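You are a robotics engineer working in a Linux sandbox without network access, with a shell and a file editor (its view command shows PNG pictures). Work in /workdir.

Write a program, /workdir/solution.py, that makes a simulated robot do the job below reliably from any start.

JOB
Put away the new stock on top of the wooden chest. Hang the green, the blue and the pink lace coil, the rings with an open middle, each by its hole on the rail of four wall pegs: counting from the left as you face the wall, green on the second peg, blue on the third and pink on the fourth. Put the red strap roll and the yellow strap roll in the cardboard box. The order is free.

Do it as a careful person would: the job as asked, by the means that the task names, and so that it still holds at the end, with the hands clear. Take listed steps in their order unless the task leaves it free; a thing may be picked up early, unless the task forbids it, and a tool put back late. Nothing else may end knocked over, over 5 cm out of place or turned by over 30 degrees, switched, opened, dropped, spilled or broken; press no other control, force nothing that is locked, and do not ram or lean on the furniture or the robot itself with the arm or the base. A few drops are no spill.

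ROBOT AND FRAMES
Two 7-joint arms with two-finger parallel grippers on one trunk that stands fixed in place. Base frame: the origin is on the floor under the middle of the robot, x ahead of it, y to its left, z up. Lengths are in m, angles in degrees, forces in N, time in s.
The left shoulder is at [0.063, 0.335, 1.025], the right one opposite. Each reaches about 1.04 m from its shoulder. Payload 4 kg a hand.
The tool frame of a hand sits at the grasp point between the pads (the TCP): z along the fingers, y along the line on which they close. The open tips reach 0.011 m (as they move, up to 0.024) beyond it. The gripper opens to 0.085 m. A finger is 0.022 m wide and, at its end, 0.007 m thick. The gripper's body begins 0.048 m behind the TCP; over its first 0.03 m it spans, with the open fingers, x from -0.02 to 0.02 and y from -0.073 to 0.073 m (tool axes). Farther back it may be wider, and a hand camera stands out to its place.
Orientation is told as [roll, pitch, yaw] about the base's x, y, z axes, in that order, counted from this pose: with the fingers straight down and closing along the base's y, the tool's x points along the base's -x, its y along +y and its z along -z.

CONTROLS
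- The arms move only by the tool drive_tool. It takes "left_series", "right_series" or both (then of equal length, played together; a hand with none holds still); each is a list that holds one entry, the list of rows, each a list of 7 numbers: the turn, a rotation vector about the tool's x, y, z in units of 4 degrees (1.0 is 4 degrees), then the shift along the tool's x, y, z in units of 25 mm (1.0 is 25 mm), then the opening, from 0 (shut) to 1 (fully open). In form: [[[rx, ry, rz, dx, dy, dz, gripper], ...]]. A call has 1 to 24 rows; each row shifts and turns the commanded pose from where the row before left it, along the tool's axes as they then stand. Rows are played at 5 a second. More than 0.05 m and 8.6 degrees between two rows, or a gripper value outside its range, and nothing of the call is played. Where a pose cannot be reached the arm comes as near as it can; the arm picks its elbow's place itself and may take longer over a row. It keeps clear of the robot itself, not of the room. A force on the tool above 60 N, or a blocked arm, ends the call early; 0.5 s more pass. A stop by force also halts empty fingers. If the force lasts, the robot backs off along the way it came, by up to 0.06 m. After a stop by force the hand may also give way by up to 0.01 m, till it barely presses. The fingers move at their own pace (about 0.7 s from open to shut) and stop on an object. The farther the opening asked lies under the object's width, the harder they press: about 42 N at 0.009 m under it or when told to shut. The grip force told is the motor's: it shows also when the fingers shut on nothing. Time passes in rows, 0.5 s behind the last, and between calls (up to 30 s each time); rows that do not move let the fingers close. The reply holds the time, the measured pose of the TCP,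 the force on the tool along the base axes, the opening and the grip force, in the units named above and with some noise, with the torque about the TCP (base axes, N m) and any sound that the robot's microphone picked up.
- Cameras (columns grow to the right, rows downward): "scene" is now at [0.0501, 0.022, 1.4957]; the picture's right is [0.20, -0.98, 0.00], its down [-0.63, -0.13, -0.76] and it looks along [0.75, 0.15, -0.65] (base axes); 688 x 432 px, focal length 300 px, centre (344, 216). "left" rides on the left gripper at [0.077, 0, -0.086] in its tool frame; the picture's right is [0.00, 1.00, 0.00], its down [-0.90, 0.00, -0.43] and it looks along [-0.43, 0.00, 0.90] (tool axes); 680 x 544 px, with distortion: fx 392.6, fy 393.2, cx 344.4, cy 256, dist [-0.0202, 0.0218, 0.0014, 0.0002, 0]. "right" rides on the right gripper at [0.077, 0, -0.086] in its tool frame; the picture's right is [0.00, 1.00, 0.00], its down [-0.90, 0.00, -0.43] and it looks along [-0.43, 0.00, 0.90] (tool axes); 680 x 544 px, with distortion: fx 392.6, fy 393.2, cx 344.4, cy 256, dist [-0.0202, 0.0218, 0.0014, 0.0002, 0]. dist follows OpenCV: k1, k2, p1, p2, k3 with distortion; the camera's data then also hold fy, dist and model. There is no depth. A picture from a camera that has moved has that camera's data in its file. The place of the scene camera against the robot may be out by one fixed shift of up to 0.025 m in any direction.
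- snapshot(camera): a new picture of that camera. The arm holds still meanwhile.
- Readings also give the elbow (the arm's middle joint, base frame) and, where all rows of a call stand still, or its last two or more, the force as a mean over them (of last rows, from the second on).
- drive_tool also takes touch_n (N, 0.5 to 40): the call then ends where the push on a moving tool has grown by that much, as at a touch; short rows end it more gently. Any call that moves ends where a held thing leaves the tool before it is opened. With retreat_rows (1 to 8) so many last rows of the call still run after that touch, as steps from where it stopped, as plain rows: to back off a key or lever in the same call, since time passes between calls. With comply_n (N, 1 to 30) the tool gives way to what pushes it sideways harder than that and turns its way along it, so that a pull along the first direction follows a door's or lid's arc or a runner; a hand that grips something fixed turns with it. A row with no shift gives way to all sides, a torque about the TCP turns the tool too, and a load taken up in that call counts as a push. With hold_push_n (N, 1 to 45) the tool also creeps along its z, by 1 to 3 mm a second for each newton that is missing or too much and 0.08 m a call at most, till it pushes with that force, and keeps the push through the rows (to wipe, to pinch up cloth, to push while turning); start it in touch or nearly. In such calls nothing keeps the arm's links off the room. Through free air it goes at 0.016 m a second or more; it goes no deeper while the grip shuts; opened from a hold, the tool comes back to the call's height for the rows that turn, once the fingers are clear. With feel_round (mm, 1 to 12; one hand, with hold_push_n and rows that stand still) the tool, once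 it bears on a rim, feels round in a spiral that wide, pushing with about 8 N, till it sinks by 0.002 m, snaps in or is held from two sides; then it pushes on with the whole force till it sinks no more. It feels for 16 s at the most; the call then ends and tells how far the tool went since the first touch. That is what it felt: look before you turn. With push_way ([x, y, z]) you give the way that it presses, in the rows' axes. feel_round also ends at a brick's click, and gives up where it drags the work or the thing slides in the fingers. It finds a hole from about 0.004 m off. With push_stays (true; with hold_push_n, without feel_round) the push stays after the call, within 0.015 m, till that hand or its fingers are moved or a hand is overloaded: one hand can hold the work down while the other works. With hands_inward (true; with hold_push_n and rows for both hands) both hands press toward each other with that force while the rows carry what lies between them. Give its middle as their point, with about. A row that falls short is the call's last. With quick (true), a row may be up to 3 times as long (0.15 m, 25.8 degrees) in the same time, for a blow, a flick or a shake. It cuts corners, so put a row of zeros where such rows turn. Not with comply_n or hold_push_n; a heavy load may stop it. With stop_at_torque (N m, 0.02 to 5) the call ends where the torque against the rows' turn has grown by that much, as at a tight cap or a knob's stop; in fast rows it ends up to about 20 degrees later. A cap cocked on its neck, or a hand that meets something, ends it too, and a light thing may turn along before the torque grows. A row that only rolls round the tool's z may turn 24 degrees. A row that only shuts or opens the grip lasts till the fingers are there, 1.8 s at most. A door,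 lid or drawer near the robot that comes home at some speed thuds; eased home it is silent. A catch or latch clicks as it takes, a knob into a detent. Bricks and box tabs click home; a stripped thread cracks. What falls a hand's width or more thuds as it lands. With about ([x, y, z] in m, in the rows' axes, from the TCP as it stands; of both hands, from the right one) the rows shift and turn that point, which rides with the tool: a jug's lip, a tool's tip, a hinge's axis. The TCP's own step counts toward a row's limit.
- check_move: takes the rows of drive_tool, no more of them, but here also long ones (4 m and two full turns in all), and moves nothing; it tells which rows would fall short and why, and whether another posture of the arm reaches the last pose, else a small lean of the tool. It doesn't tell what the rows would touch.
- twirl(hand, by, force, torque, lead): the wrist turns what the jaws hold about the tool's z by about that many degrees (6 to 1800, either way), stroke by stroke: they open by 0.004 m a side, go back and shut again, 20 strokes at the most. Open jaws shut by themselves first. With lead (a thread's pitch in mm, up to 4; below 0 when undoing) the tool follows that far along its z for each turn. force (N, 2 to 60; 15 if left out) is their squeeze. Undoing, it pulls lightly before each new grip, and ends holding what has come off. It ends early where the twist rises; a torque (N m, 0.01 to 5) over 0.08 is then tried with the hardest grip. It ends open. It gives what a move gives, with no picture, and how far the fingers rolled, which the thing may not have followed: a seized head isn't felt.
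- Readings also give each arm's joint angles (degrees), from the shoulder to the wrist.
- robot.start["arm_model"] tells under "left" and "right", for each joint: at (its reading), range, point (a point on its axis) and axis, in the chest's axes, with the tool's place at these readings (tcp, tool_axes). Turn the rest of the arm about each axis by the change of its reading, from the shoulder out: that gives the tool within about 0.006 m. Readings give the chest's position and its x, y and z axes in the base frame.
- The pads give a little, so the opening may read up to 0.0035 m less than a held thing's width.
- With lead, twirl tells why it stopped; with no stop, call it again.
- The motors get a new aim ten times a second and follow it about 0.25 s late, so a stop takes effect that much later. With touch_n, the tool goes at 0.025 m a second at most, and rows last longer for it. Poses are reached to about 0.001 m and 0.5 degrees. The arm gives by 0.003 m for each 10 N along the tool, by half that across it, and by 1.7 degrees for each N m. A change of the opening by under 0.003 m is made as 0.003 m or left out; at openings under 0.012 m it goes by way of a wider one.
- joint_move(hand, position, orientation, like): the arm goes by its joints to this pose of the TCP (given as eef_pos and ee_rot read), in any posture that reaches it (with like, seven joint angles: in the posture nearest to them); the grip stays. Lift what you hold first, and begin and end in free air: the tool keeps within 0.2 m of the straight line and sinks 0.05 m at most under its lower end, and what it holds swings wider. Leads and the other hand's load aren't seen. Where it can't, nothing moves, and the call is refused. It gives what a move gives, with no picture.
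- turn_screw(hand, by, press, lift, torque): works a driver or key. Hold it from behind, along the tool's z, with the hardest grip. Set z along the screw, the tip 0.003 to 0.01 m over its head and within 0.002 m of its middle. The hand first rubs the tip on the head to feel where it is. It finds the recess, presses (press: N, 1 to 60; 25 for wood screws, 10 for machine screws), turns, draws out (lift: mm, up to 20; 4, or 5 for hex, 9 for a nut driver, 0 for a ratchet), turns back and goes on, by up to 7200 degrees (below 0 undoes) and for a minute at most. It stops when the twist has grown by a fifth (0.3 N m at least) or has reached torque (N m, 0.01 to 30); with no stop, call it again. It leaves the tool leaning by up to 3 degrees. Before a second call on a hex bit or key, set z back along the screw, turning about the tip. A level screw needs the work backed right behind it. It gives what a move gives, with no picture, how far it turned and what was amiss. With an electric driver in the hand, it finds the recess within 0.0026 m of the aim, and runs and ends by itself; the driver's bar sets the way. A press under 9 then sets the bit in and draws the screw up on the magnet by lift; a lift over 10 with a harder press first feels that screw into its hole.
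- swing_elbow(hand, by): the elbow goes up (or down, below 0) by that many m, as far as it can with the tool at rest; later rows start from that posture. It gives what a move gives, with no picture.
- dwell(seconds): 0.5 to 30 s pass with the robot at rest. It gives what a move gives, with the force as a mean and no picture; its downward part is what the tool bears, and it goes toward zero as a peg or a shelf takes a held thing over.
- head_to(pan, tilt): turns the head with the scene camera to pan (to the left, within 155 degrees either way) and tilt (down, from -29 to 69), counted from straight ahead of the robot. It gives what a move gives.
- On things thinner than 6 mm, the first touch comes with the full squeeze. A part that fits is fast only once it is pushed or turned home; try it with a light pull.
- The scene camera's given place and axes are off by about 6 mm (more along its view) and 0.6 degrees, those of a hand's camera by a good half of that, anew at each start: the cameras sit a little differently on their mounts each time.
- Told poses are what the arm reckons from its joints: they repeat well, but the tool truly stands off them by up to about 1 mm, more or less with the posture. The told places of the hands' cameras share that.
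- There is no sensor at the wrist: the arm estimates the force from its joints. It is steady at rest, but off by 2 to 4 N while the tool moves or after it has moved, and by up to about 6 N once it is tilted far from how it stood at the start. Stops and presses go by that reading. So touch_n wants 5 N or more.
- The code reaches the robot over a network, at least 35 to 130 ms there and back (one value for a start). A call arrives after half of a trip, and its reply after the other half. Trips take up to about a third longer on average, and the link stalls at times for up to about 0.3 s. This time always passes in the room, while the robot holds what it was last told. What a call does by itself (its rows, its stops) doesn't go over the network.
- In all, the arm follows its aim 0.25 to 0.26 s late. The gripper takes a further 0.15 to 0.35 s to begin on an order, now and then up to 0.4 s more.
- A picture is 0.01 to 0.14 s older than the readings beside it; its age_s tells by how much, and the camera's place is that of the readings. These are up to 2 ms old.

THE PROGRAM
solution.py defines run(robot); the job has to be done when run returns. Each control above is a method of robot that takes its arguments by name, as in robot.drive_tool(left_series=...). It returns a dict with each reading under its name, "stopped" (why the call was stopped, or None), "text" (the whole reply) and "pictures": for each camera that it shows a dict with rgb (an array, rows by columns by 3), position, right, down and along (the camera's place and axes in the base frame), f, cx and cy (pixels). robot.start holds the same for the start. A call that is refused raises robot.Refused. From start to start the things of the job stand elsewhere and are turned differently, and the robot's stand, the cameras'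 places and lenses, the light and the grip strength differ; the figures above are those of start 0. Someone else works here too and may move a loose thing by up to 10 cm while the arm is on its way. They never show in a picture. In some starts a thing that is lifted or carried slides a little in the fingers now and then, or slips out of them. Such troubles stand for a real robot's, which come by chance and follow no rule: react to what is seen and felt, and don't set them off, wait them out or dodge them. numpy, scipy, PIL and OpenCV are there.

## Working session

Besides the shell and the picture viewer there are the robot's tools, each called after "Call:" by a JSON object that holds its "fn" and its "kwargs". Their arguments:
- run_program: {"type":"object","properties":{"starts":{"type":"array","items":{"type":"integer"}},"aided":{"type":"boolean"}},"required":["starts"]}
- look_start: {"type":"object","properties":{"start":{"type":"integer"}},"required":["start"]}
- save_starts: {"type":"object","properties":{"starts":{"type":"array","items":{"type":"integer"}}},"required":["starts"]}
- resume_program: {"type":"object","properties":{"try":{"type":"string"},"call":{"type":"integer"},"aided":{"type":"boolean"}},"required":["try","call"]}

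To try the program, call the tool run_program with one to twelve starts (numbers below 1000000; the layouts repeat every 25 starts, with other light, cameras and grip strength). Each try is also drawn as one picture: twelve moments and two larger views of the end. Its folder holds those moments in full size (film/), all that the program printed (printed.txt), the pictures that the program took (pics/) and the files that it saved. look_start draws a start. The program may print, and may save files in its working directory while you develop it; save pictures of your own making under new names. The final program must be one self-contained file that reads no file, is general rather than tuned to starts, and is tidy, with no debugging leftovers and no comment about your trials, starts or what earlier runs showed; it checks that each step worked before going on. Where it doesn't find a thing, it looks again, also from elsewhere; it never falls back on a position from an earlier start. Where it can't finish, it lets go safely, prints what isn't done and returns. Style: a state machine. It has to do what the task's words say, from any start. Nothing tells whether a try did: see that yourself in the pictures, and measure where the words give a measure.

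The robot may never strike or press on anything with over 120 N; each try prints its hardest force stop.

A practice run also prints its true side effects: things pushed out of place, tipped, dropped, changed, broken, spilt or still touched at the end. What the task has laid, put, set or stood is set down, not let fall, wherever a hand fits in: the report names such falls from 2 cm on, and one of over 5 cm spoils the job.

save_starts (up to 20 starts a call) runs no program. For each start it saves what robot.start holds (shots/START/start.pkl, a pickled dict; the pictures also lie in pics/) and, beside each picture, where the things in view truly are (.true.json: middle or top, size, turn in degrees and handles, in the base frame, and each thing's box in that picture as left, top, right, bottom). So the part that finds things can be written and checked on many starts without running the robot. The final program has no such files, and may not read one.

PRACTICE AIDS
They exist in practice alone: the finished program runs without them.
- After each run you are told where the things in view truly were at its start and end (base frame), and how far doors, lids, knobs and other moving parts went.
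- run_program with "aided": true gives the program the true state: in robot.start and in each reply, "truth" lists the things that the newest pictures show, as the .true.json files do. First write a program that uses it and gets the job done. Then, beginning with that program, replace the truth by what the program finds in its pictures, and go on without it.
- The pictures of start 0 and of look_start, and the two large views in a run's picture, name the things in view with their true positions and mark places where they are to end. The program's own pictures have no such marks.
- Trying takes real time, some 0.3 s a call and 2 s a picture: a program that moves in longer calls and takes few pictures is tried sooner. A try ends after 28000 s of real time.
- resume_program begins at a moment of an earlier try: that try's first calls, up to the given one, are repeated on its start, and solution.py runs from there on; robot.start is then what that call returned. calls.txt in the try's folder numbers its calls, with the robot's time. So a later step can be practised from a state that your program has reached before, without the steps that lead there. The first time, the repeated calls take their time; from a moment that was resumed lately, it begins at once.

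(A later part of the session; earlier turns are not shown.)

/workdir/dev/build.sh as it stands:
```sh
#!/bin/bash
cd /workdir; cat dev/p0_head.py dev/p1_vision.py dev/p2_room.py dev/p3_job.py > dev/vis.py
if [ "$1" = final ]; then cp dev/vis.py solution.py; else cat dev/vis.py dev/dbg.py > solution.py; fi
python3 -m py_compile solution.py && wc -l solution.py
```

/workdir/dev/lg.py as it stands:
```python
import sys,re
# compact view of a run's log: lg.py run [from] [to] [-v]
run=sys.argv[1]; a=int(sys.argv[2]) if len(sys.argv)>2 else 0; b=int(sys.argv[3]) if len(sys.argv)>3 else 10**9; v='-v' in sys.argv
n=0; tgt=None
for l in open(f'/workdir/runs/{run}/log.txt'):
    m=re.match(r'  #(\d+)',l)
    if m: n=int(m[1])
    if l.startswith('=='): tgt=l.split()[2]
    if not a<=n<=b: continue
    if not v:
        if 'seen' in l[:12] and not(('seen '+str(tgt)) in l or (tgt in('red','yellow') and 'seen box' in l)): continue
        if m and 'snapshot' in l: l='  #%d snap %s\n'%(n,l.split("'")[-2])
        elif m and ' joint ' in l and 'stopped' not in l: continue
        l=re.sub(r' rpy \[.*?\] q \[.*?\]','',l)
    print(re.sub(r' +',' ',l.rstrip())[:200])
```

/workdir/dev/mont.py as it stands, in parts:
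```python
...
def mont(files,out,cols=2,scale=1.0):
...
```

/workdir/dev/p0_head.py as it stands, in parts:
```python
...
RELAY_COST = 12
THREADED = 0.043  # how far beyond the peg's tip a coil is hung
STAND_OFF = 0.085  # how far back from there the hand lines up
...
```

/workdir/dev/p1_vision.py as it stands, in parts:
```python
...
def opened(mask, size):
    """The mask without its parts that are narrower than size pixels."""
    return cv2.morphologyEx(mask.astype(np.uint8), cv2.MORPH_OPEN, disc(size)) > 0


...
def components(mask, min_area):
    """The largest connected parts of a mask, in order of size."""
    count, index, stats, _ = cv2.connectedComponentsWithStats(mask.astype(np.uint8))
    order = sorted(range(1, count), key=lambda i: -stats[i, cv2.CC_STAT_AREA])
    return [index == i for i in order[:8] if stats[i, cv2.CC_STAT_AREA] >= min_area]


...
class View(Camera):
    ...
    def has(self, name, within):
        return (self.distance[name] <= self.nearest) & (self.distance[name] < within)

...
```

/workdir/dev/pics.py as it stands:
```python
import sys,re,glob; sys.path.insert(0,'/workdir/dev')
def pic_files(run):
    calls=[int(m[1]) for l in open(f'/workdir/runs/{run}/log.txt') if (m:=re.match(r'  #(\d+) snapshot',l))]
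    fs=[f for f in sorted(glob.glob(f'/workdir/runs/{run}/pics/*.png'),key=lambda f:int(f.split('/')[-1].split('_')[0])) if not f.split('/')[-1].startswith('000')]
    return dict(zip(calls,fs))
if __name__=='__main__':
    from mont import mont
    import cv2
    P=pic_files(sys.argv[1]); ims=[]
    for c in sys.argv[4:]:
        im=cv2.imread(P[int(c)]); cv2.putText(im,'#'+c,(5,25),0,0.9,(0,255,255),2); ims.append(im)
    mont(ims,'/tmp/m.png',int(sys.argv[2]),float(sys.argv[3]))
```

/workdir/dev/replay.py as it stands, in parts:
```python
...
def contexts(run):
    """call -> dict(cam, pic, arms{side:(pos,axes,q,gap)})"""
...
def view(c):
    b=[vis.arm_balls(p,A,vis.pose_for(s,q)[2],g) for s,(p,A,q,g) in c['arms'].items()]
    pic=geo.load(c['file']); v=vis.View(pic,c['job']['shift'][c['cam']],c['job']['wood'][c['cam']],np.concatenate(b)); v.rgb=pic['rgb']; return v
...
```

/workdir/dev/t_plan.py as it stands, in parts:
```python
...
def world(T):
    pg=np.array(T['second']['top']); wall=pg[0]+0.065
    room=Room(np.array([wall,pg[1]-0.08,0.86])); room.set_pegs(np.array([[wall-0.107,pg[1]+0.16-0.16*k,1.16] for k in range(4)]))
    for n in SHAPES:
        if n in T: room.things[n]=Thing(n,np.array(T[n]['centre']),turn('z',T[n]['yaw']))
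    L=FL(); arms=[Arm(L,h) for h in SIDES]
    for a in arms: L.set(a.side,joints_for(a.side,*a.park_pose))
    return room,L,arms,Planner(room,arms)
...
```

```bash
cd /workdir; sed -i 's/room=Room(np.array(\[wall,pg\[1\]-0.08,0.86\]))/room=Room(np.array([wall,pg[1]-0.08,1.155]),0.86)/' dev/t_plan.py; time python3 dev/t_plan.py
```

```text
0 2s red: L c8.3 h-20 t40 >c4.0 h-26 t40 @[-30   0 -13] | yel: R c15.9 h15 t40 >RELAY c1.7 h30 t40 L c4.8 h-15 t30 >c1.6 h34 t30 @[ 60 -12 -13] | gre: L c7.0 h-80 t10 >c3.3 h0 t92 | blu: R c7.9 h75 t20 >c2.1 h0 t110 | pin: R c6.9 h5 t20 >c2.3 h0 t110
1 3s red: L c4.2 h-10 t30 >c1.1 h113 t30 @[-40  12 -13] | yel: R c8.9 h15 t40 >c5.1 h38 t40 @[ 40  12 -13] | gre: L c5.6 h10 t0 >c4.3 h0 t82 | blu: L c7.3 h-15 t20 >c2.5 h0 t110 | pin: R c7.6 h55 t20 >c2.4 h0 t110
2 3s red: L c4.7 h-20 t30 >[via1]c1.2 h-44 t30 @[-50  12 -13] | yel: L c5.3 h-15 t30 >c1.7 h31 t30 @[ 30 -12 -13] | gre: L c6.0 h30 t0 >c4.4 h0 t82 | blu: R c7.6 h55 t20 >c2.2 h0 t110 | pin: R c7.0 h-5 t20 >c2.4 h0 t110
3 3s red: L c5.9 h20 t30 >c2.4 h30 t30 @[-40  12 -13] | yel: R c15.8 h10 t40 >RELAY c1.3 h30 t40 L c5.3 h-15 t30 >c2.1 h-30 t30 @[ 40 -12 -13] | gre: L c6.1 h0 t0 >c4.7 h0 t82 | blu: L c8.1 h-70 t20 >c2.5 h0 t110 | pin: R c8.1 h85 t20 >c2.4 h0 t110
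4 3s red: L c3.7 h-5 t20 >[via1]c1.0 h-47 t20 @[-50  12 -13] | yel: L c5.2 h-20 t30 >c1.8 h28 t30 @[ 30 -12 -13] | gre: L c5.4 h-10 t0 >c4.3 h0 t82 | blu: R c7.9 h90 t20 >c2.2 h0 t110 | pin: R c7.1 h-10 t20 >c2.4 h0 t110
5 3s red: L c3.9 h-10 t30 >c0.6 h6 t30 @[-50 -12 -13] | yel: R c15.9 h15 t40 >RELAY c1.3 h30 t40 L c2.4 h0 t10 >c0.3 h6 t10 @[ 40 -12 -13] | gre: L c5.7 h-5 t0 >c4.4 h0 t82 | blu: R c7.1 h20 t20 >c2.2 h0 t110 | pin: R c7.4 h-25 t20 >c2.4 h0 t110
6 4s red: L c3.3 h-10 t20 >c0.4 h-73 t20 @[-40 -12 -13] | yel: R c7.8 h5 t40 >c4.1 h77 t40 @[ 40  12 -13] | gre: L c6.4 h30 t0 >c4.7 h0 t82 | blu: R c7.0 h5 t20 >c2.2 h0 t110 | pin: R c7.9 h-70 t20 >c2.3 h0 t110
7 5s red: L c2.5 h0 t10 >c0.5 h48 t10 @[-50  12 -13] | yel: R c15.8 h15 t40 >RELAY c0.7 h30 t40 L c2.1 h-5 t0 >c0.5 h18 t0 @[ 30 -25 -13] | gre: L c6.3 h-80 t0 >c4.4 h0 t82 | blu: R c7.4 h50 t20 >c2.2 h0 t110 | pin: R c7.6 h50 t20 >c2.4 h0 t110
8 3s red: [via1]L c5.1 h-50 t30 >[via1]c1.5 h-21 t30 @[-50  12 -13][via1] | yel: R c4.9 h45 t30 >[via1]c1.1 h39 t30 @[ 30 -12 -13] | gre: L c6.1 h25 t0 >c4.5 h0 t82 | blu: R c7.9 h-60 t20 >c2.2 h0 t110 | pin: R c6.8 h20 t20 >c2.3 h0 t110
9 3s red: L c4.1 h-10 t30 >c0.8 h-120 t30 @[-50 -12 -13] | yel: L c2.1 h0 t10 >c0.2 h-30 t10 @[ 40 -12 -13] | gre: L c5.7 h0 t0 >c4.4 h0 t82 | blu: R c7.3 h10 t20 >c2.2 h0 t110 | pin: R c7.2 h-20 t20 >c2.4 h0 t110
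10 2s red: L c6.7 h0 t30 >c4.0 h-8 t30 @[-60   0 -13] | yel: L c5.8 h-15 t30 >[via1]c2.5 h22 t30 @[ 20  12 -13] | gre: L c6.1 h15 t0 >c4.7 h0 t82 | blu: R c7.1 h10 t20 >c2.2 h0 t110 | pin: R c7.5 h-30 t20 >c2.4 h0 t110
11 4s red: L c8.0 h-20 t40 >[via1]c4.1 h-5 t40 @[-60  12 -13] | yel: R c15.7 h15 t30 >RELAY c0.9 h30 t30 L c1.9 h0 t10 >c0.1 h-20 t10 @[ 30   0 -13] | gre: L c6.1 h-65 t0 >c4.4 h0 t82 | blu: L c8.1 h-75 t20 >c2.4 h0 t110 | pin: R c7.9 h85 t20 >c2.4 h0 t110
real	0m39.250s
user	0m38.869s
sys	0m0.471s
```

```bash
cd /workdir; sed -i 's/^THREADED = 0.043/THREADED = 0.036/' dev/p0_head.py; dev/build.sh; python3 dev/t_plan.py | sed 's/.*| gre/gre/'
```

```text
1532 solution.py
gre: L c3.4 h-85 t0 >c1.4 h0 t82 | blu: R c3.5 h75 t0 >c1.3 h0 t82 | pin: R c2.0 h5 t0 >c0.8 h0 t82
gre: L c2.0 h10 t0 >c0.7 h0 t82 | blu: R c3.0 h-10 t0 >c1.3 h0 t82 | pin: R c2.6 h60 t0 >c0.9 h0 t82
gre: L c2.5 h30 t0 >c0.8 h0 t82 | blu: R c3.3 h60 t0 >c1.4 h0 t82 | pin: R c2.2 h-5 t0 >c1.0 h0 t82
gre: L c2.5 h0 t0 >c1.1 h0 t82 | blu: R c4.2 h100 t0 >c1.7 h0 t82 | pin: R c3.2 h85 t0 >c1.0 h0 t82
gre: L c1.9 h-10 t0 >c0.7 h0 t82 | blu: R c3.3 h90 t0 >c1.3 h0 t82 | pin: R c2.1 h-15 t0 >c0.9 h0 t82
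gre: L c2.1 h-5 t0 >c0.8 h0 t82 | blu: R c2.9 h20 t0 >c1.4 h0 t82 | pin: R c2.4 h-30 t0 >c1.0 h0 t82
gre: L c2.9 h30 t0 >c1.1 h0 t82 | blu: R c2.5 h0 t0 >c1.1 h0 t82 | pin: R c2.7 h-70 t0 >c0.8 h0 t82
gre: L c2.8 h-80 t0 >c0.8 h0 t82 | blu: R c3.1 h50 t0 >c1.4 h0 t82 | pin: R c2.6 h50 t0 >c1.0 h0 t82
gre: L c2.5 h25 t0 >c1.0 h0 t82 | blu: R c3.2 h-60 t0 >c1.1 h0 t82 | pin: R c2.0 h20 t0 >c0.8 h0 t82
gre: L c2.1 h0 t0 >c0.8 h0 t82 | blu: R c3.0 h5 t0 >c1.4 h0 t82 | pin: R c2.2 h-20 t0 >c1.0 h0 t82
gre: L c2.5 h15 t0 >c1.1 h0 t82 | blu: R c3.2 h10 t0 >c1.7 h0 t82 | pin: R c2.6 h-30 t0 >c1.0 h0 t82
gre: L c2.5 h-65 t0 >c0.8 h0 t82 | blu: R c3.7 h100 t0 >c1.4 h0 t82 | pin: R c2.8 h85 t0 >c1.0 h0 t82
```

Call:
{"fn": "run_program", "kwargs": {"starts": [0,5], "aided": true}}

```text
start 0: the program ran to its end; ended at 322 s after 165 calls; force stops 0; side effects: none; picture: runs/013_start0/film.png
truly, at the start (base frame, m): lace coil middle [0.66, -0.05, 0.871], turned -99.0 degrees; third coil peg top [0.935, -0.12, 1.162], turned -90.0 degrees; lace coil middle [0.582, 0.129, 0.871], turned -87.0 degrees; second coil peg top [0.935, 0.04, 1.162], turned -90.0 degrees; lace coil middle [0.591, -0.234, 0.871], turned 8.0 degrees; fourth coil peg top [0.935, -0.28, 1.162], turned -90.0 degrees; wide strap roll middle [0.902, 0.023, 0.869], turned 165.0 degrees; order box middle [0.773, 0.263, 0.885], turned 64.0 degrees; wide strap roll middle [0.924, -0.106, 0.869], turned 122.0 degrees
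truly, at the end (base frame, m): lace coil middle [0.933, -0.12, 1.145], turned -21.0 degrees; third coil peg top [0.935, -0.12, 1.162], turned -90.0 degrees; lace coil middle [0.825, 0.142, 0.896], turned -55.0 degrees; second coil peg top [0.935, 0.04, 1.162], turned -90.0 degrees; lace coil middle [0.935, -0.28, 1.143], turned 18.0 degrees; fourth coil peg top [0.935, -0.28, 1.162], turned -90.0 degrees; wide strap roll middle [0.765, 0.211, 0.873], turned 114.0 degrees; order box middle [0.773, 0.263, 0.885], turned 64.0 degrees; wide strap roll middle [0.807, 0.301, 0.873], turned -172.0 degrees; small spray bottle middle [0.1, -0.6, 0.872], turned 0.0 degrees
truly, parts that move: top stock chest drawer slides from 0 (shut) to 343 (open) mm: 0 at the start, 0 to 0 on the way, 0 at the end; second stock chest drawer slides from 0 (shut) to 343 (open) mm: 0 at the start, 0 to 0 on the way, 0 at the end
AIM: there is no way to grasp the yellow one
HANG: stopped in row 13 (left hand): the held thing left the tool; the commanded pose is now the measured one
AIM: there is no way to grasp the green one
AIM: there is no way to grasp the green one
AIM: there is no way to grasp the green one
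AIM: there is no way to grasp the green one
AIM: there is no way to grasp the green one
AIM: there is no way to grasp the green one
AIM: there is no way to grasp the green one
AIM: there is no way to grasp the green one
AIM: there is no way to grasp the green one
Not done: the green lace coil

start 5: the program ran to its end; ended at 294 s after 137 calls; force stops 0; side effects: none; picture: runs/013_start5/film.png
truly, at the start (base frame, m): lace coil middle [0.608, -0.063, 0.871], turned 24.0 degrees; third coil peg top [0.885, -0.07, 1.162], turned -90.0 degrees; lace coil middle [0.569, 0.11, 0.871], turned 173.0 degrees; second coil peg top [0.885, 0.09, 1.162], turned -90.0 degrees; lace coil middle [0.579, -0.212, 0.871], turned 146.0 degrees; fourth coil peg top [0.885, -0.23, 1.162], turned -90.0 degrees; wide strap roll middle [0.851, 0.061, 0.869], turned -21.0 degrees; order box middle [0.773, 0.282, 0.885], turned 141.0 degrees; wide strap roll middle [0.89, -0.054, 0.869], turned 43.0 degrees
truly, at the end (base frame, m): lace coil middle [0.89, -0.07, 1.142], turned 74.0 degrees; third coil peg top [0.885, -0.07, 1.162], turned -90.0 degrees; lace coil middle [0.883, 0.089, 1.146], turned -75.0 degrees; second coil peg top [0.885, 0.09, 1.162], turned -90.0 degrees; lace coil middle [0.888, -0.23, 1.143], turned 11.0 degrees; fourth coil peg top [0.885, -0.23, 1.162], turned -90.0 degrees; wide strap roll middle [0.823, 0.261, 0.873], turned 1.0 degrees; order box middle [0.773, 0.282, 0.885], turned 141.0 degrees; wide strap roll middle [0.719, 0.31, 0.873], turned 45.0 degrees; small spray bottle middle [0.05, -0.55, 0.872], turned 0.0 degrees
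truly, parts that move: top stock chest drawer slides from 0 (shut) to 343 (open) mm: 0 at the start, 0 to 0 on the way, 0 at the end; second stock chest drawer slides from 0 (shut) to 343 (open) mm: 0 at the start, 0 to 0 on the way, 0 at the end
```

```bash
cd /workdir; python3 dev/lg.py 013_start0 19 140 | cut -c1-175 | grep -v "^== \(CHOOSE\|SURVEY\)" | head -190
```

```text
 #19 snap right
 room [ 1.0018 -0.0375 0.8599] 0.6158830974298155 [ 0.8929 0.2023 1.1605 0.8935 0.0424 1.1598 0.8948 -0.1182 1.1582 0.8981 -0.2809 1.1559] {'left': array([0.002 , 0.0049, 0.00
== FEEL_TOP None call 19
 #20 45.0 drive r p [0.6564, -0.3424, 0.9643] F [-1.6, -1.8, 0.2] gap 0.0851
 #21 snap right
 #22 48.8 drive r p [0.6554, -0.3424, 0.9645] F [-0.8, -1.0, 0.5] gap 0.0
 #23 52.2 drive r p [0.6561, -0.3419, 0.8957] F [-2.4, -0.2, -0.5] gap 0.0
 #24 56.1 drive r p [0.6563, -0.3414, 0.884] F [-1.7, -1.8, 0.5] gap 0.0 stopped in row 16 (right hand): the force on the tool changed by as much as was asked; the commanded p
 #25 57.8 drive r p [0.6548, -0.3417, 0.9647] F [-0.5, -0.7, 0.7] gap 0.0
 #26 60.1 drive r p [0.6549, -0.3419, 0.9638] F [-1.0, 0.2, -0.9] gap 0.0851
 room [ 1.0018 -0.0375 0.8598] 0.6158830974298155 [ 0.8929 0.2023 1.1605 0.8935 0.0424 1.1598 0.8948 -0.1182 1.1582 0.8981 -0.2809 1.1559] {'left': array([0.002 , 0.0049, 0.00
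 #27 62.9 drive r p [0.3288, -0.3299, 1.0991] F [0.9, 0.2, -0.7] gap 0.0851
 #28 snap scene
== AIM red call 28
 plan grasp cost 8.2 left [0.902 0.0281 0.8782] heading -20 tilt 40 open 0.085 direct True (0.5s)
 #29 69.5 drive l p [0.9016, 0.0283, 0.9596] F [-0.9, -0.5, 0.4] gap 0.0851
 #30 snap left
 seen red [0.9021 0.025 0.8687] yaw 180 lean 0 mf 0.3 dbt 2.5 * | true [0.902, 0.023, 0.869] yaw 165 tilt 0 err [ 0.1 2. -0.3]
 plan grasp cost 6.0 left [0.901 0.0254 0.8782] heading -20 tilt 40 open 0.085 direct True (0.4s)
 #31 71.2 drive l p [0.9012, 0.0259, 0.958] F [-0.3, -1.6, -0.3] gap 0.0851
 #32 snap left
 seen red [0.9023 0.0251 0.8686] yaw 0 lean 0 mf 0.3 dbt 2.8 * | true [0.902, 0.023, 0.869] yaw 165 tilt 0 err [ 0.3 2.1 -0.4]
== GRASP red call 32
 #33 75.7 drive l p [0.9005, 0.0258, 0.8785] F [-1.2, 1.8, -1.7] gap 0.0851
 #34 snap left
 in hand [-0.0062 0.0001 0.0094] level tilt 37 yaw 149 | true [0.902, 0.023, 0.869] yaw 165 tilt 0 err [-0.4 2.3 -1.7]
 #35 78.0 drive l p [0.9008, 0.0257, 0.8794] F [-1.5, 2.0, 0.0] gap 0.0745
 #36 79.4 drive l p [0.9005, 0.0246, 0.9564] F [-2.2, 0.8, -1.4] gap 0.0745
== BOX red call 36
 plan boxing cost 0.8 [0.7637 0.2143 0.8863] heading -70 tilt 37 open 0.085 direct True (0.2s)
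 #37 82.1 drive l p [0.7639, 0.2102, 0.9728] F [-0.5, 0.1, 0.2] gap 0.0745
 #38 83.7 swing l p [0.765, 0.2153, 0.9677] F [-1.4, 1.1, -1.6] gap 0.0745
 #39 snap left
 in hand [-0.0053 -0.0002 0.0116] level tilt 32 yaw 142 | true [0.766, 0.212, 0.955] yaw 114 tilt 4 err [0.2 0.7 0.2]
 seen box [0.7737 0.2634 0.8852] yaw 64 lean 0 mf 0.1 dbt 5.0 * | true [0.773, 0.263, 0.885] yaw 64 tilt 0 err [0.7 0.4 0.2]
 #40 88.4 drive l p [0.7641, 0.2147, 0.8946] F [-0.4, 1.2, 2.0] gap 0.0745
 #41 92.2 drive l p [0.7643, 0.2138, 0.8859] F [-1.6, 1.5, 0.8] gap 0.0745 stopped in row 16 (left hand): the force on the tool changed by as much as was asked; the commanded 
 #42 94.6 drive l p [0.7631, 0.214, 0.8849] F [0.2, 1.4, -0.1] gap 0.0851
 #43 96.3 drive l p [0.7639, 0.2141, 0.9662] F [-0.7, 0.6, -0.3] gap 0.0851
 #44 100.5 drive l p [0.3313, 0.3284, 1.1012] F [0.2, -0.7, 0.0] gap 0.0851
 #45 snap scene
 seen box [0.7737 0.2634 0.8852] yaw 64 lean 0 mf 0.1 dbt 5.0 (kept) | true [0.773, 0.263, 0.885] yaw 64 tilt 0 err [0.7 0.4 0.2]
 seen red [0.7643 0.2114 0.8724] yaw 141 lean 10 mf 0.0 dbt 4.0 (kept) | true [0.765, 0.211, 0.873] yaw 114 tilt 0 err [-0.7 0.4 -0.6]
== AIM yellow call 45
 plan grasp cost 16.0 right [ 0.9242 -0.1053 0.8782] heading 15 tilt 40 open 0.085 direct False (0.2s)
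 #46 107.0 drive r p [0.9244, -0.1053, 0.9593] F [-1.2, -4.1, 0.8] gap 0.0851
 #47 snap right
 seen box [ 0.9977 -0.1111 0.8848] yaw 86 lean 0 mf 1.6 dbt 52.8 * | true [0.924, -0.106, 0.869] yaw 122 tilt 0 err [73.7 -5.1 15.8]
 seen yellow [ 0.9235 -0.1056 0.8688] yaw 0 lean 0 mf 0.3 dbt 3.1 * | true [0.924, -0.106, 0.869] yaw 122 tilt 0 err [-0.5 0.4 -0.2]
 plan grasp None
!! SETBACK AIM there is no way to grasp the yellow one
== RECOVER yellow call 47
 #48 109.6 drive r p [0.9239, -0.1053, 0.958] F [-1.6, -0.1, 0.9] gap 0.0851
 #49 110.8 drive r p [0.9238, -0.1052, 0.9579] F [-1.6, -0.2, 0.7] gap 0.0851
 #50 115.4 drive r p [0.3302, -0.3308, 1.0994] F [-1.8, 0.0, -0.5] gap 0.0851
 #51 snap scene
 seen box [0.7735 0.2604 0.8846] yaw 63 lean 0 mf 1.6 dbt 14.2 * | true [0.773, 0.263, 0.885] yaw 64 tilt 0 err [ 0.5 -2.6 -0.4]
 seen yellow [ 0.9235 -0.1056 0.8688] yaw 0 lean 0 mf 0.3 dbt 3.1 (kept) | true [0.924, -0.106, 0.869] yaw 122 tilt 0 err [-0.5 0.4 -0.2]
== AIM yellow call 51
 plan grasp cost 15.9 right [ 0.9222 -0.1058 0.8782] heading 10 tilt 40 open 0.085 direct False (0.1s)
 #52 120.8 drive r p [0.9215, -0.1043, 0.9566] F [-2.8, -2.7, 0.7] gap 0.0851
 #53 snap right
 seen yellow [ 0.9232 -0.1058 0.8687] yaw 180 lean 0 mf 0.3 dbt 2.5 * | true [0.924, -0.106, 0.869] yaw 122 tilt 0 err [-0.8 0.2 -0.3]
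 plan grasp cost 13.9 right [ 0.922 -0.106 0.8782] heading 10 tilt 40 open 0.085 direct False (0.2s)
 #54 122.2 drive r p [0.9222, -0.1067, 0.9593] F [-2.1, -1.8, 0.4] gap 0.0851
 #55 snap right
 seen yellow [ 0.9234 -0.1058 0.8687] yaw 180 lean 0 mf 0.3 dbt 2.5 * | true [0.924, -0.106, 0.869] yaw 122 tilt 0 err [-0.6 0.2 -0.3]
== GRASP yellow call 55
 #56 126.8 drive r p [0.9219, -0.1072, 0.8771] F [-2.1, -2.9, -1.2] gap 0.0851
 #57 snap right
 in hand [-0.0052 -0.0004 0.0076] level tilt 38 yaw 28 | true [0.924, -0.106, 0.869] yaw 122 tilt 0 err [-1.2 -0.6 -1.1]
 #58 128.9 drive r p [0.9219, -0.1068, 0.8792] F [-1.4, -3.3, 2.7] gap 0.0735
 #59 130.5 drive r p [0.9222, -0.106, 0.9564] F [-1.3, -2.8, 0.6] gap 0.0735
== RELAY yellow call 59
 plan relay cost 1.6 [ 0.8012 -0.0398 0.8845] heading 15 tilt 38 open 0.085 direct True (0.3s)
 #60 132.2 drive r p [0.8012, -0.0409, 0.9656] F [-0.7, -2.0, 1.3] gap 0.0735
 #61 snap right
 seen box [0.7061 0.1593 0.8848] yaw 43 lean 0 mf 2.1 dbt 52.4 * | true [0.765, 0.211, 0.873] yaw 114 tilt 0 err [-58.9 -51.7 11.8]
 plan relay cost 1.6 [ 0.8012 -0.0398 0.8845] heading 15 tilt 38 open 0.085 direct True (0.2s)
 #62 136.8 drive r p [0.8005, -0.0378, 0.8909] F [-1.5, -1.4, 0.5] gap 0.0735
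 #63 139.3 drive r p [0.8009, -0.0385, 0.8883] F [-0.2, -4.6, 2.0] gap 0.0735 stopped in row 10 (right hand): the force on the tool changed by as much as was asked; the comman
 #64 141.0 drive r p [0.8009, -0.0383, 0.8882] F [-0.8, -4.1, 0.9] gap 0.0851
 #65 142.4 drive r p [0.8008, -0.0399, 0.9643] F [-3.4, -4.9, -0.6] gap 0.0851
 #66 146.6 drive r p [0.328, -0.3274, 1.0987] F [-1.2, -1.5, -0.9] gap 0.0851
 #67 snap scene
 seen box [0.7739 0.2597 0.8847] yaw 63 lean 0 mf 1.5 dbt 14.2 * | true [0.773, 0.263, 0.885] yaw 64 tilt 0 err [ 0.9 -3.3 -0.3]
 seen yellow [ 0.8015 -0.0381 0.879 ] yaw 173 lean 11 mf 0.0 dbt 4.0 (kept) | true [0.803, -0.037, 0.869] yaw 128 tilt 0 err [-1.5 -1.1 10. ]
== AIM yellow call 67
 plan grasp cost 7.0 left [ 0.8022 -0.0387 0.8833] heading -40 tilt 30 open 0.085 direct True (0.7s)
 #68 152.4 drive l p [0.8026, -0.0382, 0.9642] F [-0.7, 0.3, 0.0] gap 0.0851
 #69 snap left
 seen yellow [ 0.8032 -0.0353 0.8684] yaw 180 lean 0 mf 0.3 dbt 2.5 * | true [0.803, -0.037, 0.869] yaw 128 tilt 0 err [ 0.2 1.7 -0.6]
 plan grasp cost 1.9 left [ 0.804 -0.036 0.8781] heading -40 tilt 30 open 0.085 direct True (0.3s)
 #70 154.9 drive l p [0.8038, -0.0355, 0.9575] F [0.3, 0.8, 0.3] gap 0.0851
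 #71 snap left
 seen yellow [ 0.8032 -0.0355 0.8685] yaw 0 lean 0 mf 0.3 dbt 2.5 * | true [0.803, -0.037, 0.869] yaw 128 tilt 0 err [ 0.2 1.5 -0.5]
== GRASP yellow call 71
 #72 159.3 drive l p [0.8034, -0.035, 0.8783] F [-1.8, 0.0, 0.8] gap 0.0851
 #73 snap left
 in hand [-0.006 0.0005 0.0094] level tilt 28 yaw 132 | true [0.803, -0.037, 0.869] yaw 128 tilt 0 err [-0.3 1.9 -1.8]
 #74 161.9 drive l p [0.8034, -0.0349, 0.8786] F [-1.2, -1.0, 2.6] gap 0.0745
 #75 163.3 drive l p [0.8033, -0.0361, 0.9575] F [-1.7, -0.1, -2.2] gap 0.0745
== BOX yellow call 75
 plan boxing cost 0.4 [0.8078 0.2992 0.8842] heading 18 tilt 28 open 0.085 direct True (0.2s)
 #76 166.1 drive l p [0.8081, 0.2999, 0.9645] F [-0.5, -2.2, -2.7] gap 0.0745
 #77 snap left
 in hand [-0.0052 -0.0009 0.01 ] level tilt 28 yaw 136 | true [0.808, 0.299, 0.955] yaw 7 tilt 2 err [-0. 1.8 -1.7]
 seen box [0.7729 0.264 0.8847] yaw 64 lean 0 mf 0.1 dbt 4.7 * | true [0.773, 0.263, 0.885] yaw 64 tilt 0 err [-0.1 1. -0.3]
 plan boxing cost 0.4 [0.8055 0.303 0.883 ] heading 19 tilt 28 open 0.085 direct True (0.2s)
 #78 168.0 drive l p [0.8056, 0.3023, 0.9624] F [0.1, -2.3, -1.8] gap 0.0745
 #79 snap left
 in hand [-0.0054 -0.0007 0.0099] level tilt 29 yaw 134 | true [0.806, 0.302, 0.953] yaw 8 tilt 2 err [-0.7 1. -1.8]
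 seen box [0.7727 0.2639 0.8847] yaw 64 lean 0 mf 0.1 dbt 4.7 * | true [0.773, 0.263, 0.885] yaw 64 tilt 0 err [-0.3 0.9 -0.3]
 #80 172.2 drive l p [0.8065, 0.3024, 0.8916] F [0.0, -0.1, -0.5] gap 0.0745
 #81 175.4 drive l p [0.8065, 0.3025, 0.883] F [-1.9, -1.0, 1.1] gap 0.0745 stopped in row 13 (left hand): the force on the tool changed by as much as was asked; the commanded
 #82 177.1 drive l p [0.8066, 0.3024, 0.883] F [-1.3, -0.4, 1.2] gap 0.0851
 #83 178.7 drive l p [0.805, 0.3034, 0.9625] F [1.0, -0.5, -2.5] gap 0.0851
 #84 182.5 drive l p [0.3293, 0.3276, 1.0996] F [1.0, -0.4, -2.4] gap 0.0851
 #85 snap scene
 seen box [0.7727 0.2639 0.8847] yaw 64 lean 0 mf 0.1 dbt 4.7 (kept) | true [0.773, 0.263, 0.885] yaw 64 tilt 0 err [-0.3 0.9 -0.3]
 seen yellow [0.8062 0.3031 0.8718] yaw 61 lean 1 mf 0.0 dbt 4.0 (kept) | true [0.807, 0.301, 0.873] yaw 8 tilt 0 err [-0.8 2.1 -1.2]
== AIM green call 85
 plan grasp cost 3.5 left [0.5802 0.1313 0.8767] heading -85 tilt 0 open 0.085 direct True (0.4s)
 #86 187.7 drive l p [0.5802, 0.1308, 0.9561] F [0.2, 1.3, -0.7] gap 0.0851
 #87 snap left
 seen green [0.5813 0.129 0.8721] yaw 100 lean 0 mf 0.6 dbt 2.4 * | true [0.582, 0.129, 0.871] yaw 93 tilt 0 err [-0.7 -0. 1.1]
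 plan grasp cost 5.2 left [0.5813 0.129 0.8797] heading -25 tilt 0 open 0.085 direct True (0.2s)
 #88 191.1 drive l p [0.5814, 0.1298, 0.9602] F [0.5, -0.1, -0.6] gap 0.0851
 #89 snap left
 seen green [0.5817 0.1294 0.8707] yaw 80 lean 0 mf 0.4 dbt 2.4 * | true [0.582, 0.129, 0.871] yaw 93 tilt 0 err [-0.3 0.4 -0.3]
== GRASP green call 89
 #90 195.6 drive l p [0.5813, 0.1299, 0.8796] F [-0.7, 0.3, 0.0] gap 0.0851
 #91 snap left
 in hand [0.0005 0.0004 0.0097] level tilt 2 yaw 72 | true [0.582, 0.129, 0.871] yaw 93 tilt 0 err [-0.4 0.3 -1.1]
 #92 197.6 drive l p [0.5814, 0.1301, 0.8803] F [-0.5, -1.6, 0.8] gap 0.0724
 #93 199.1 drive l p [0.581, 0.1287, 0.9592] F [-1.1, 0.2, -2.2] gap 0.0721
== HANG green call 93
 plan hanging cost 1.1 [0.9194 0.0426 1.1553] heading 1 tilt 84 open 0.085 direct True (0.0s)
 #94 202.3 drive l p [0.7612, 0.067, 1.1057] F [-1.9, 0.2, -2.2] gap 0.0105 stopped in row 13 (left hand): the held thing left the tool; the commanded pose is now the measured
!! SETBACK HANG stopped in row 13 (left hand): the held thing left the tool; the commanded pose is now the measured one
== RECOVER green call 94
 #95 203.6 drive l p [0.7611, 0.0669, 1.1054] F [-2.0, -0.1, -1.6] gap 0.0
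 #96 205.2 drive l p [0.7611, 0.0669, 1.1054] F [-2.0, -0.3, -1.8] gap 0.0119
 #97 207.4 drive l p [0.7611, 0.0669, 1.1054] F [-1.9, -0.2, -2.0] gap 0.0851
 #98 211.2 drive l p [0.33, 0.3314, 1.0997] F [-1.0, -1.7, -0.5] gap 0.0851
 #99 snap scene
 seen green [0.8405 0.1443 0.8895] yaw 163 lean 50 mf 0.5 dbt 27.6 * | true [0.825, 0.142, 0.896] yaw 125 tilt 53 err [15.5 2.3 -6.5]
== AIM green call 99
 plan grasp cost 19.0 left [0.8404 0.1444 0.8956] heading -25 tilt 30 open 0.085 direct False (0.0s)
 #100 216.3 drive l p [0.8414, 0.1445, 0.9744] F [-1.4, 1.6, -1.0] gap 0.0851
 #101 snap left
 seen green [0.8148 0.1473 0.8712] yaw 100 lean 0 mf 0.6 dbt 3.4 * | true [0.825, 0.142, 0.896] yaw 125 tilt 53 err [-10.2 5.3 -24.8]
 plan grasp None
!! SETBACK AIM there is no way to grasp the green one
== RECOVER green call 101
 #102 218.5 drive l p [0.841, 0.1444, 0.9746] F [-1.0, 1.9, -1.5] gap 0.0851
 #103 219.7 drive l p [0.841, 0.1443, 0.9746] F [-1.0, 1.8, -1.5] gap 0.0851
 #104 223.7 drive l p [0.3295, 0.332, 1.0986] F [1.0, 0.1, -0.7] gap 0.0851
 #105 snap scene
 seen green [0.8148 0.1473 0.8712] yaw 100 lean 0 mf 0.6 dbt 3.4 (kept) | true [0.825, 0.142, 0.896] yaw 125 tilt 53 err [-10.2 5.3 -24.8]
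== AIM green call 105
 plan grasp None
!! SETBACK AIM there is no way to grasp the green one
== RECOVER green call 105
 #106 226.4 drive l p [0.3303, 0.3317, 1.0984] F [0.9, 0.4, -0.7] gap 0.0851
 #107 227.6 drive l p [0.3303, 0.3317, 1.0984] F [1.1, 0.2, -0.5] gap 0.0851
 #108 snap scene
 seen green [0.8148 0.1473 0.8712] yaw 100 lean 0 mf 0.6 dbt 3.4 (kept) | true [0.825, 0.142, 0.896] yaw 125 tilt 53 err [-10.2 5.3 -24.8]
== AIM blue call 108
 plan grasp cost 3.5 right [ 0.6585 -0.0479 0.8747] heading 80 tilt 0 open 0.085 direct True (0.2s)
 #109 233.3 drive r p [0.6584, -0.0476, 0.9546] F [-2.3, -0.8, 0.5] gap 0.0851
 #110 snap right
 seen blue [ 0.6575 -0.0498 0.8707] yaw 78 lean 0 mf 0.2 dbt 2.5 * | true [0.66, -0.05, 0.871] yaw 81 tilt 0 err [-2.5 0.2 -0.3]
 plan grasp cost 1.7 right [ 0.6575 -0.0498 0.8747] heading 80 tilt 0 open 0.085 direct True (0.1s)
 #111 234.9 drive r p [0.6575, -0.0501, 0.9542] F [-1.3, -0.5, -0.3] gap 0.0851
 #112 snap right
 seen blue [ 0.6573 -0.0499 0.8707] yaw 79 lean 0 mf 0.2 dbt 2.4 * | true [0.66, -0.05, 0.871] yaw 81 tilt 0 err [-2.7 0.1 -0.3]
== GRASP blue call 112
 #113 239.4 drive r p [0.6574, -0.0493, 0.8746] F [0.7, 0.0, -1.0] gap 0.0851
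 #114 snap right
 in hand [-0.0005 0.0008 0.005 ] level tilt -1 yaw 2 | true [0.66, -0.05, 0.871] yaw 81 tilt 0 err [-2. 0.1 -1.4]
 #115 241.6 drive r p [0.6573, -0.0493, 0.8756] F [-0.1, -0.3, 2.2] gap 0.0749
 #116 243.0 drive r p [0.6575, -0.0497, 0.9543] F [-1.5, -1.1, -1.1] gap 0.0749
== HANG blue call 116
 plan hanging cost 1.2 [ 0.9256 -0.1179 1.1545] heading 1 tilt 81 open 0.085 direct True (0.0s)
 #117 247.2 drive r p [0.8401, -0.12, 1.1667] F [-3.0, -3.1, -0.2] gap 0.0745
 #118 248.5 swing r p [0.8411, -0.1197, 1.1668] F [-3.9, -4.1, 1.9] gap 0.0745
 #119 snap right
 in hand [-0.0011 -0.0008 0.0042] level tilt 0 yaw 10 | true [0.844, -0.12, 1.167] yaw 6 tilt 81 err [ 1.1 1.1 -2. ]
 plan hanging cost 1.2 [ 0.9264 -0.1186 1.1548] heading 1 tilt 82 open 0.085 direct True (0.0s)
```

View /workdir/runs/013_start0/film.png

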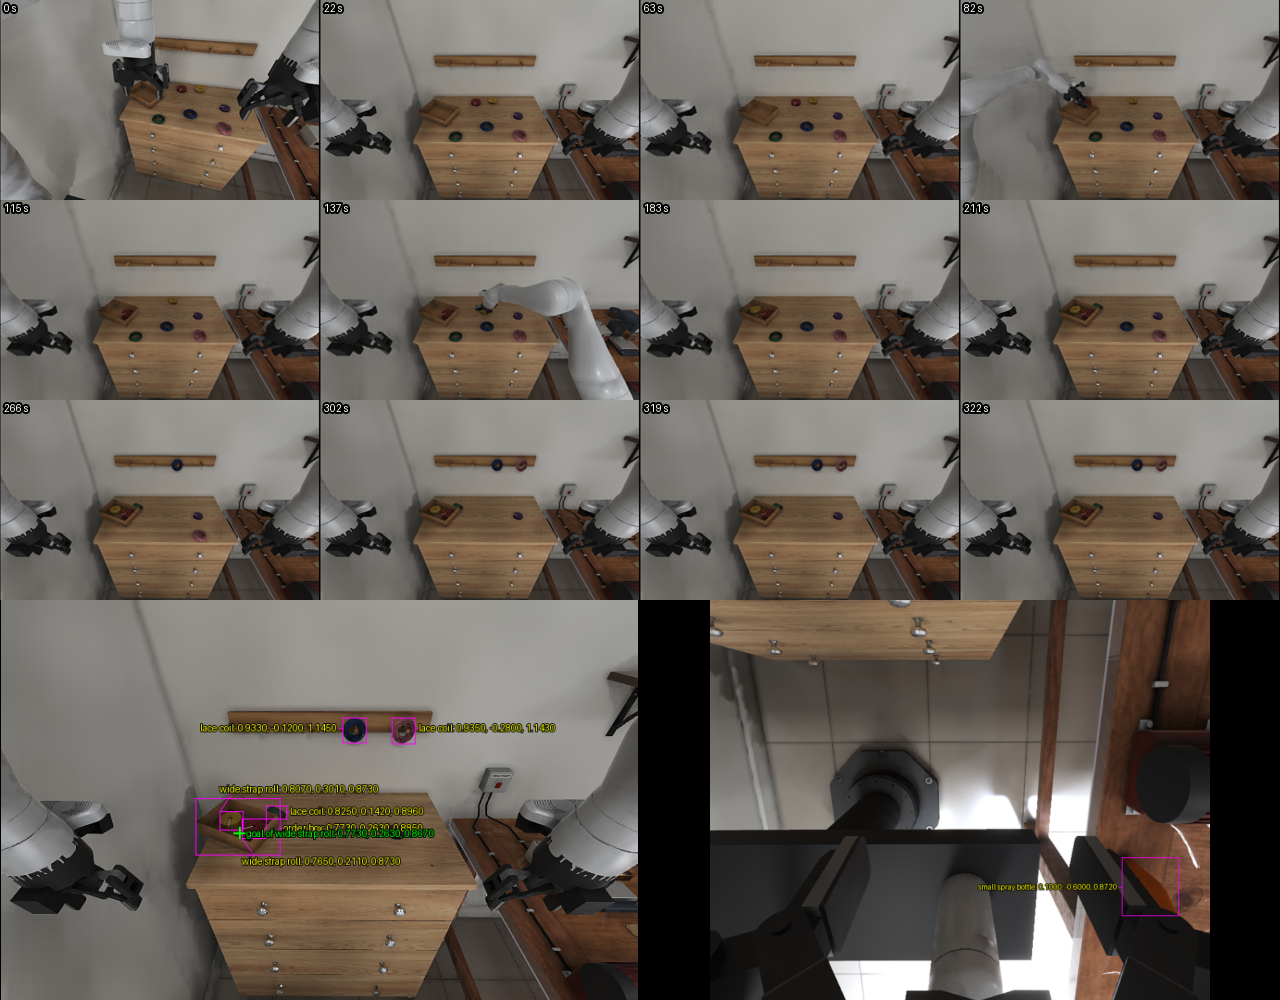

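```bash
cd /workdir; python3 dev/lg.py 013_start0 85 101 -v | grep -v "^  #" | cut -c1-150; cd dev; cat > t_box.py <<'EOF'
from replay import *; from vis import *; from mont import mont
run=sys.argv[1]; C=contexts(run); ims=[]
for n in map(int,sys.argv[2:]):
    v=view(C[n]); im=v.rgb[:,:,::-1].copy()
    for k,m in enumerate(components(opened(v.has('box',0.12),5),150)):
        cv2.drawContours(im,cv2.findContours(m.astype(np.uint8),cv2.RETR_EXTERNAL,1)[0],-1,(255,255,0),1)
    cv2.putText(im,'#%d'%n,(5,25),0,0.9,(0,255,255),2); ims.append(im)
mont(ims,'/tmp/m.png',3,0.85)
EOF
python3 t_box.py 013_start0 47 61 87 91 99 101
```

```text
 #85 snapshot {'camera': 'scene'}
 seen box [0.7727 0.2639 0.8847] yaw 64 lean 0 mf 0.1 dbt 4.7 (kept) | true [0.773, 0.263, 0.885] yaw 64 tilt 0 err [-0.3 0.9 -0.3]
 seen green [0.5802 0.1313 0.8707] yaw 92 lean 0 mf 0.4 dbt 7.3 (kept) | true [0.582, 0.129, 0.871] yaw 93 tilt 0 err [-1.8 2.3 -0.3]
 seen blue [ 0.6585 -0.0479 0.8707] yaw 84 lean 0 mf 0.2 dbt 6.4 (kept) | true [0.66, -0.05, 0.871] yaw 81 tilt 0 err [-1.5 2.1 -0.3]
 seen pink [ 0.592 -0.229 0.8708] yaw 20 lean 0 mf 0.5 dbt 12.2 * | true [0.591, -0.234, 0.871] yaw 8 tilt 0 err [ 1. 5. -0.2]
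 seen red [0.7643 0.2114 0.8724] yaw 141 lean 10 mf 0.0 dbt 4.0 (kept) | true [0.765, 0.211, 0.873] yaw 114 tilt 0 err [-0.7 0.4 -0.6]
 seen yellow [0.8062 0.3031 0.8718] yaw 61 lean 1 mf 0.0 dbt 4.0 (kept) | true [0.807, 0.301, 0.873] yaw 8 tilt 0 err [-0.8 2.1 -1.2]
 seen purple [ 0.7556 -0.2572 0.8657] yaw 0 lean 0 mf 0.3 dbt 6.7 (kept) | true [0.591, -0.234, 0.871] yaw 8 tilt 0 err [164.6 -23.2 -5.3]
== CHOOSE yellow call 85
== AIM green call 85
 plan grasp cost 3.5 left [0.5802 0.1313 0.8767] heading -85 tilt 0 open 0.085 direct True (0.4s)
 #86 187.7 drive l p [0.5802, 0.1308, 0.9561] rpy [0.2, 0.0, 94.9] q [14, 38, -11, 69, 7, 73, 59] F [0.2, 1.3, -0.7] gap 0.0851
 #87 snapshot {'camera': 'left'}
 seen box [0.6047 0.1309 0.8848] yaw 92 lean 0 mf 1.5 dbt 52.2 * | true [0.582, 0.129, 0.871] yaw 93 tilt 0 err [22.7 1.9 13.8]
 seen green [0.5813 0.129 0.8721] yaw 100 lean 0 mf 0.6 dbt 2.4 * | true [0.582, 0.129, 0.871] yaw 93 tilt 0 err [-0.7 -0. 1.1]
 seen red [0.7763 0.2286 0.8688] yaw 0 lean 0 mf 2.1 dbt 12.2 * | true [0.765, 0.211, 0.873] yaw 114 tilt 0 err [11.3 17.6 -4.2]
 plan grasp cost 5.2 left [0.5813 0.129 0.8797] heading -25 tilt 0 open 0.085 direct True (0.2s)
 #88 191.1 drive l p [0.5814, 0.1298, 0.9602] rpy [0.1, 0.2, 155.3] q [22, 37, 2, 69, -1, 73, 5] F [0.5, -0.1, -0.6] gap 0.0851
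 #89 snapshot {'camera': 'left'}
 seen box [0.7724 0.1426 0.885 ] yaw 3 lean 0 mf 1.6 dbt 8.1 * | true [0.765, 0.211, 0.873] yaw 114 tilt 0 err [ 7.4 -68.4 12. ]
 seen green [0.5817 0.1294 0.8707] yaw 80 lean 0 mf 0.4 dbt 2.4 * | true [0.582, 0.129, 0.871] yaw 93 tilt 0 err [-0.3 0.4 -0.3]
== GRASP green call 89
 #90 195.6 drive l p [0.5813, 0.1299, 0.8796] rpy [0.1, 0.0, 154.7] q [22, 41, 2, 76, -1, 61, 5] F [-0.7, 0.3, 0.0] gap 0.0851
 #91 snapshot {'camera': 'left'}
 in hand [0.0005 0.0004 0.0097] level tilt 2 yaw 72 | true [0.582, 0.129, 0.871] yaw 93 tilt 0 err [-0.4 0.3 -1.1]
 #92 197.6 drive l p [0.5814, 0.1301, 0.8803] rpy [-0.4, 0.0, 154.7] q [22, 41, 2, 76, -1, 61, 5] F [-0.5, -1.6, 0.8] gap 0.0724
 #93 199.1 drive l p [0.581, 0.1287, 0.9592] rpy [0.3, 0.0, 155.2] q [21, 37, 2, 68, -1, 73, 5] F [-1.1, 0.2, -2.2] gap 0.0721
== HANG green call 93
 plan hanging cost 1.1 [0.9194 0.0426 1.1553] heading 1 tilt 84 open 0.085 direct True (0.0s)
 #94 202.3 drive l p [0.7612, 0.067, 1.1057] rpy [7.9, 63.9, 170.7] q [25, 27, 4, 91, -21, -4, 14] F [-1.9, 0.2, -2.2] gap 0.0105 stopped in row 13 (l
!! SETBACK HANG stopped in row 13 (left hand): the held thing left the tool; the commanded pose is now the measured one
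== RECOVER green call 94
 #95 203.6 drive l p [0.7611, 0.0669, 1.1054] rpy [7.8, 63.9, 170.7] q [25, 28, 4, 91, -21, -4, 14] F [-2.0, -0.1, -1.6] gap 0.0
 #96 205.2 drive l p [0.7611, 0.0669, 1.1054] rpy [7.8, 63.9, 170.7] q [25, 28, 4, 91, -21, -4, 14] F [-2.0, -0.3, -1.8] gap 0.0119
 #97 207.4 drive l p [0.7611, 0.0669, 1.1054] rpy [7.8, 63.9, 170.7] q [25, 28, 4, 91, -21, -4, 14] F [-1.9, -0.2, -2.0] gap 0.0851
== SURVEY green call 97
 #98 211.2 drive l p [0.33, 0.3314, 1.0997] rpy [0.1, 10.2, 179.8] q [13, -14, 10, 109, 3, 74, -3] F [-1.0, -1.7, -0.5] gap 0.0851
 #99 snapshot {'camera': 'scene'}
 seen box [0.7727 0.2607 0.8847] yaw 62 lean 0 mf 1.5 dbt 14.5 * | true [0.773, 0.263, 0.885] yaw 64 tilt 0 err [-0.3 -2.3 -0.3]
 seen green [0.8405 0.1443 0.8895] yaw 163 lean 50 mf 0.5 dbt 27.6 * | true [0.825, 0.142, 0.896] yaw 125 tilt 53 err [15.5 2.3 -6.5]
 seen blue [ 0.6585 -0.0479 0.8707] yaw 84 lean 0 mf 0.2 dbt 6.4 (kept) | true [0.66, -0.05, 0.871] yaw 81 tilt 0 err [-1.5 2.1 -0.3]
 seen pink [ 0.592 -0.2291 0.8708] yaw 21 lean 0 mf 0.4 dbt 12.2 * | true [0.591, -0.234, 0.871] yaw 8 tilt 0 err [ 1. 4.9 -0.2]
 seen red [0.7736 0.2154 0.8718] yaw 0 lean 0 mf 1.9 dbt 17.7 * | true [0.765, 0.211, 0.873] yaw 114 tilt 0 err [ 8.6 4.4 -1.2]
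 seen yellow [0.8062 0.3031 0.8718] yaw 61 lean 1 mf 0.0 dbt 4.0 (kept) | true [0.807, 0.301, 0.873] yaw 8 tilt 0 err [-0.8 2.1 -1.2]
 seen purple [ 0.7556 -0.2572 0.8657] yaw 0 lean 0 mf 0.3 dbt 6.7 (kept) | true [0.591, -0.234, 0.871] yaw 8 tilt 0 err [164.6 -23.2 -5.3]
== CHOOSE green call 99
== AIM green call 99
 plan grasp cost 19.0 left [0.8404 0.1444 0.8956] heading -25 tilt 30 open 0.085 direct False (0.0s)
 #100 216.3 drive l p [0.8414, 0.1445, 0.9744] rpy [0.0, 29.6, 155.2] q [11, 54, 2, 41, -11, 56, 18] F [-1.4, 1.6, -1.0] gap 0.0851
 #101 snapshot {'camera': 'left'}
 seen box [0.7727 0.2607 0.8847] yaw 62 lean 0 mf 1.5 dbt 14.5 (kept) | true [0.773, 0.263, 0.885] yaw 64 tilt 0 err [-0.3 -2.3 -0.3]
 seen green [0.8148 0.1473 0.8712] yaw 100 lean 0 mf 0.6 dbt 3.4 * | true [0.825, 0.142, 0.896] yaw 125 tilt 53 err [-10.2 5.3 -24.8]
 plan grasp None
!! SETBACK AIM there is no way to grasp the green one
== RECOVER green call 101
```

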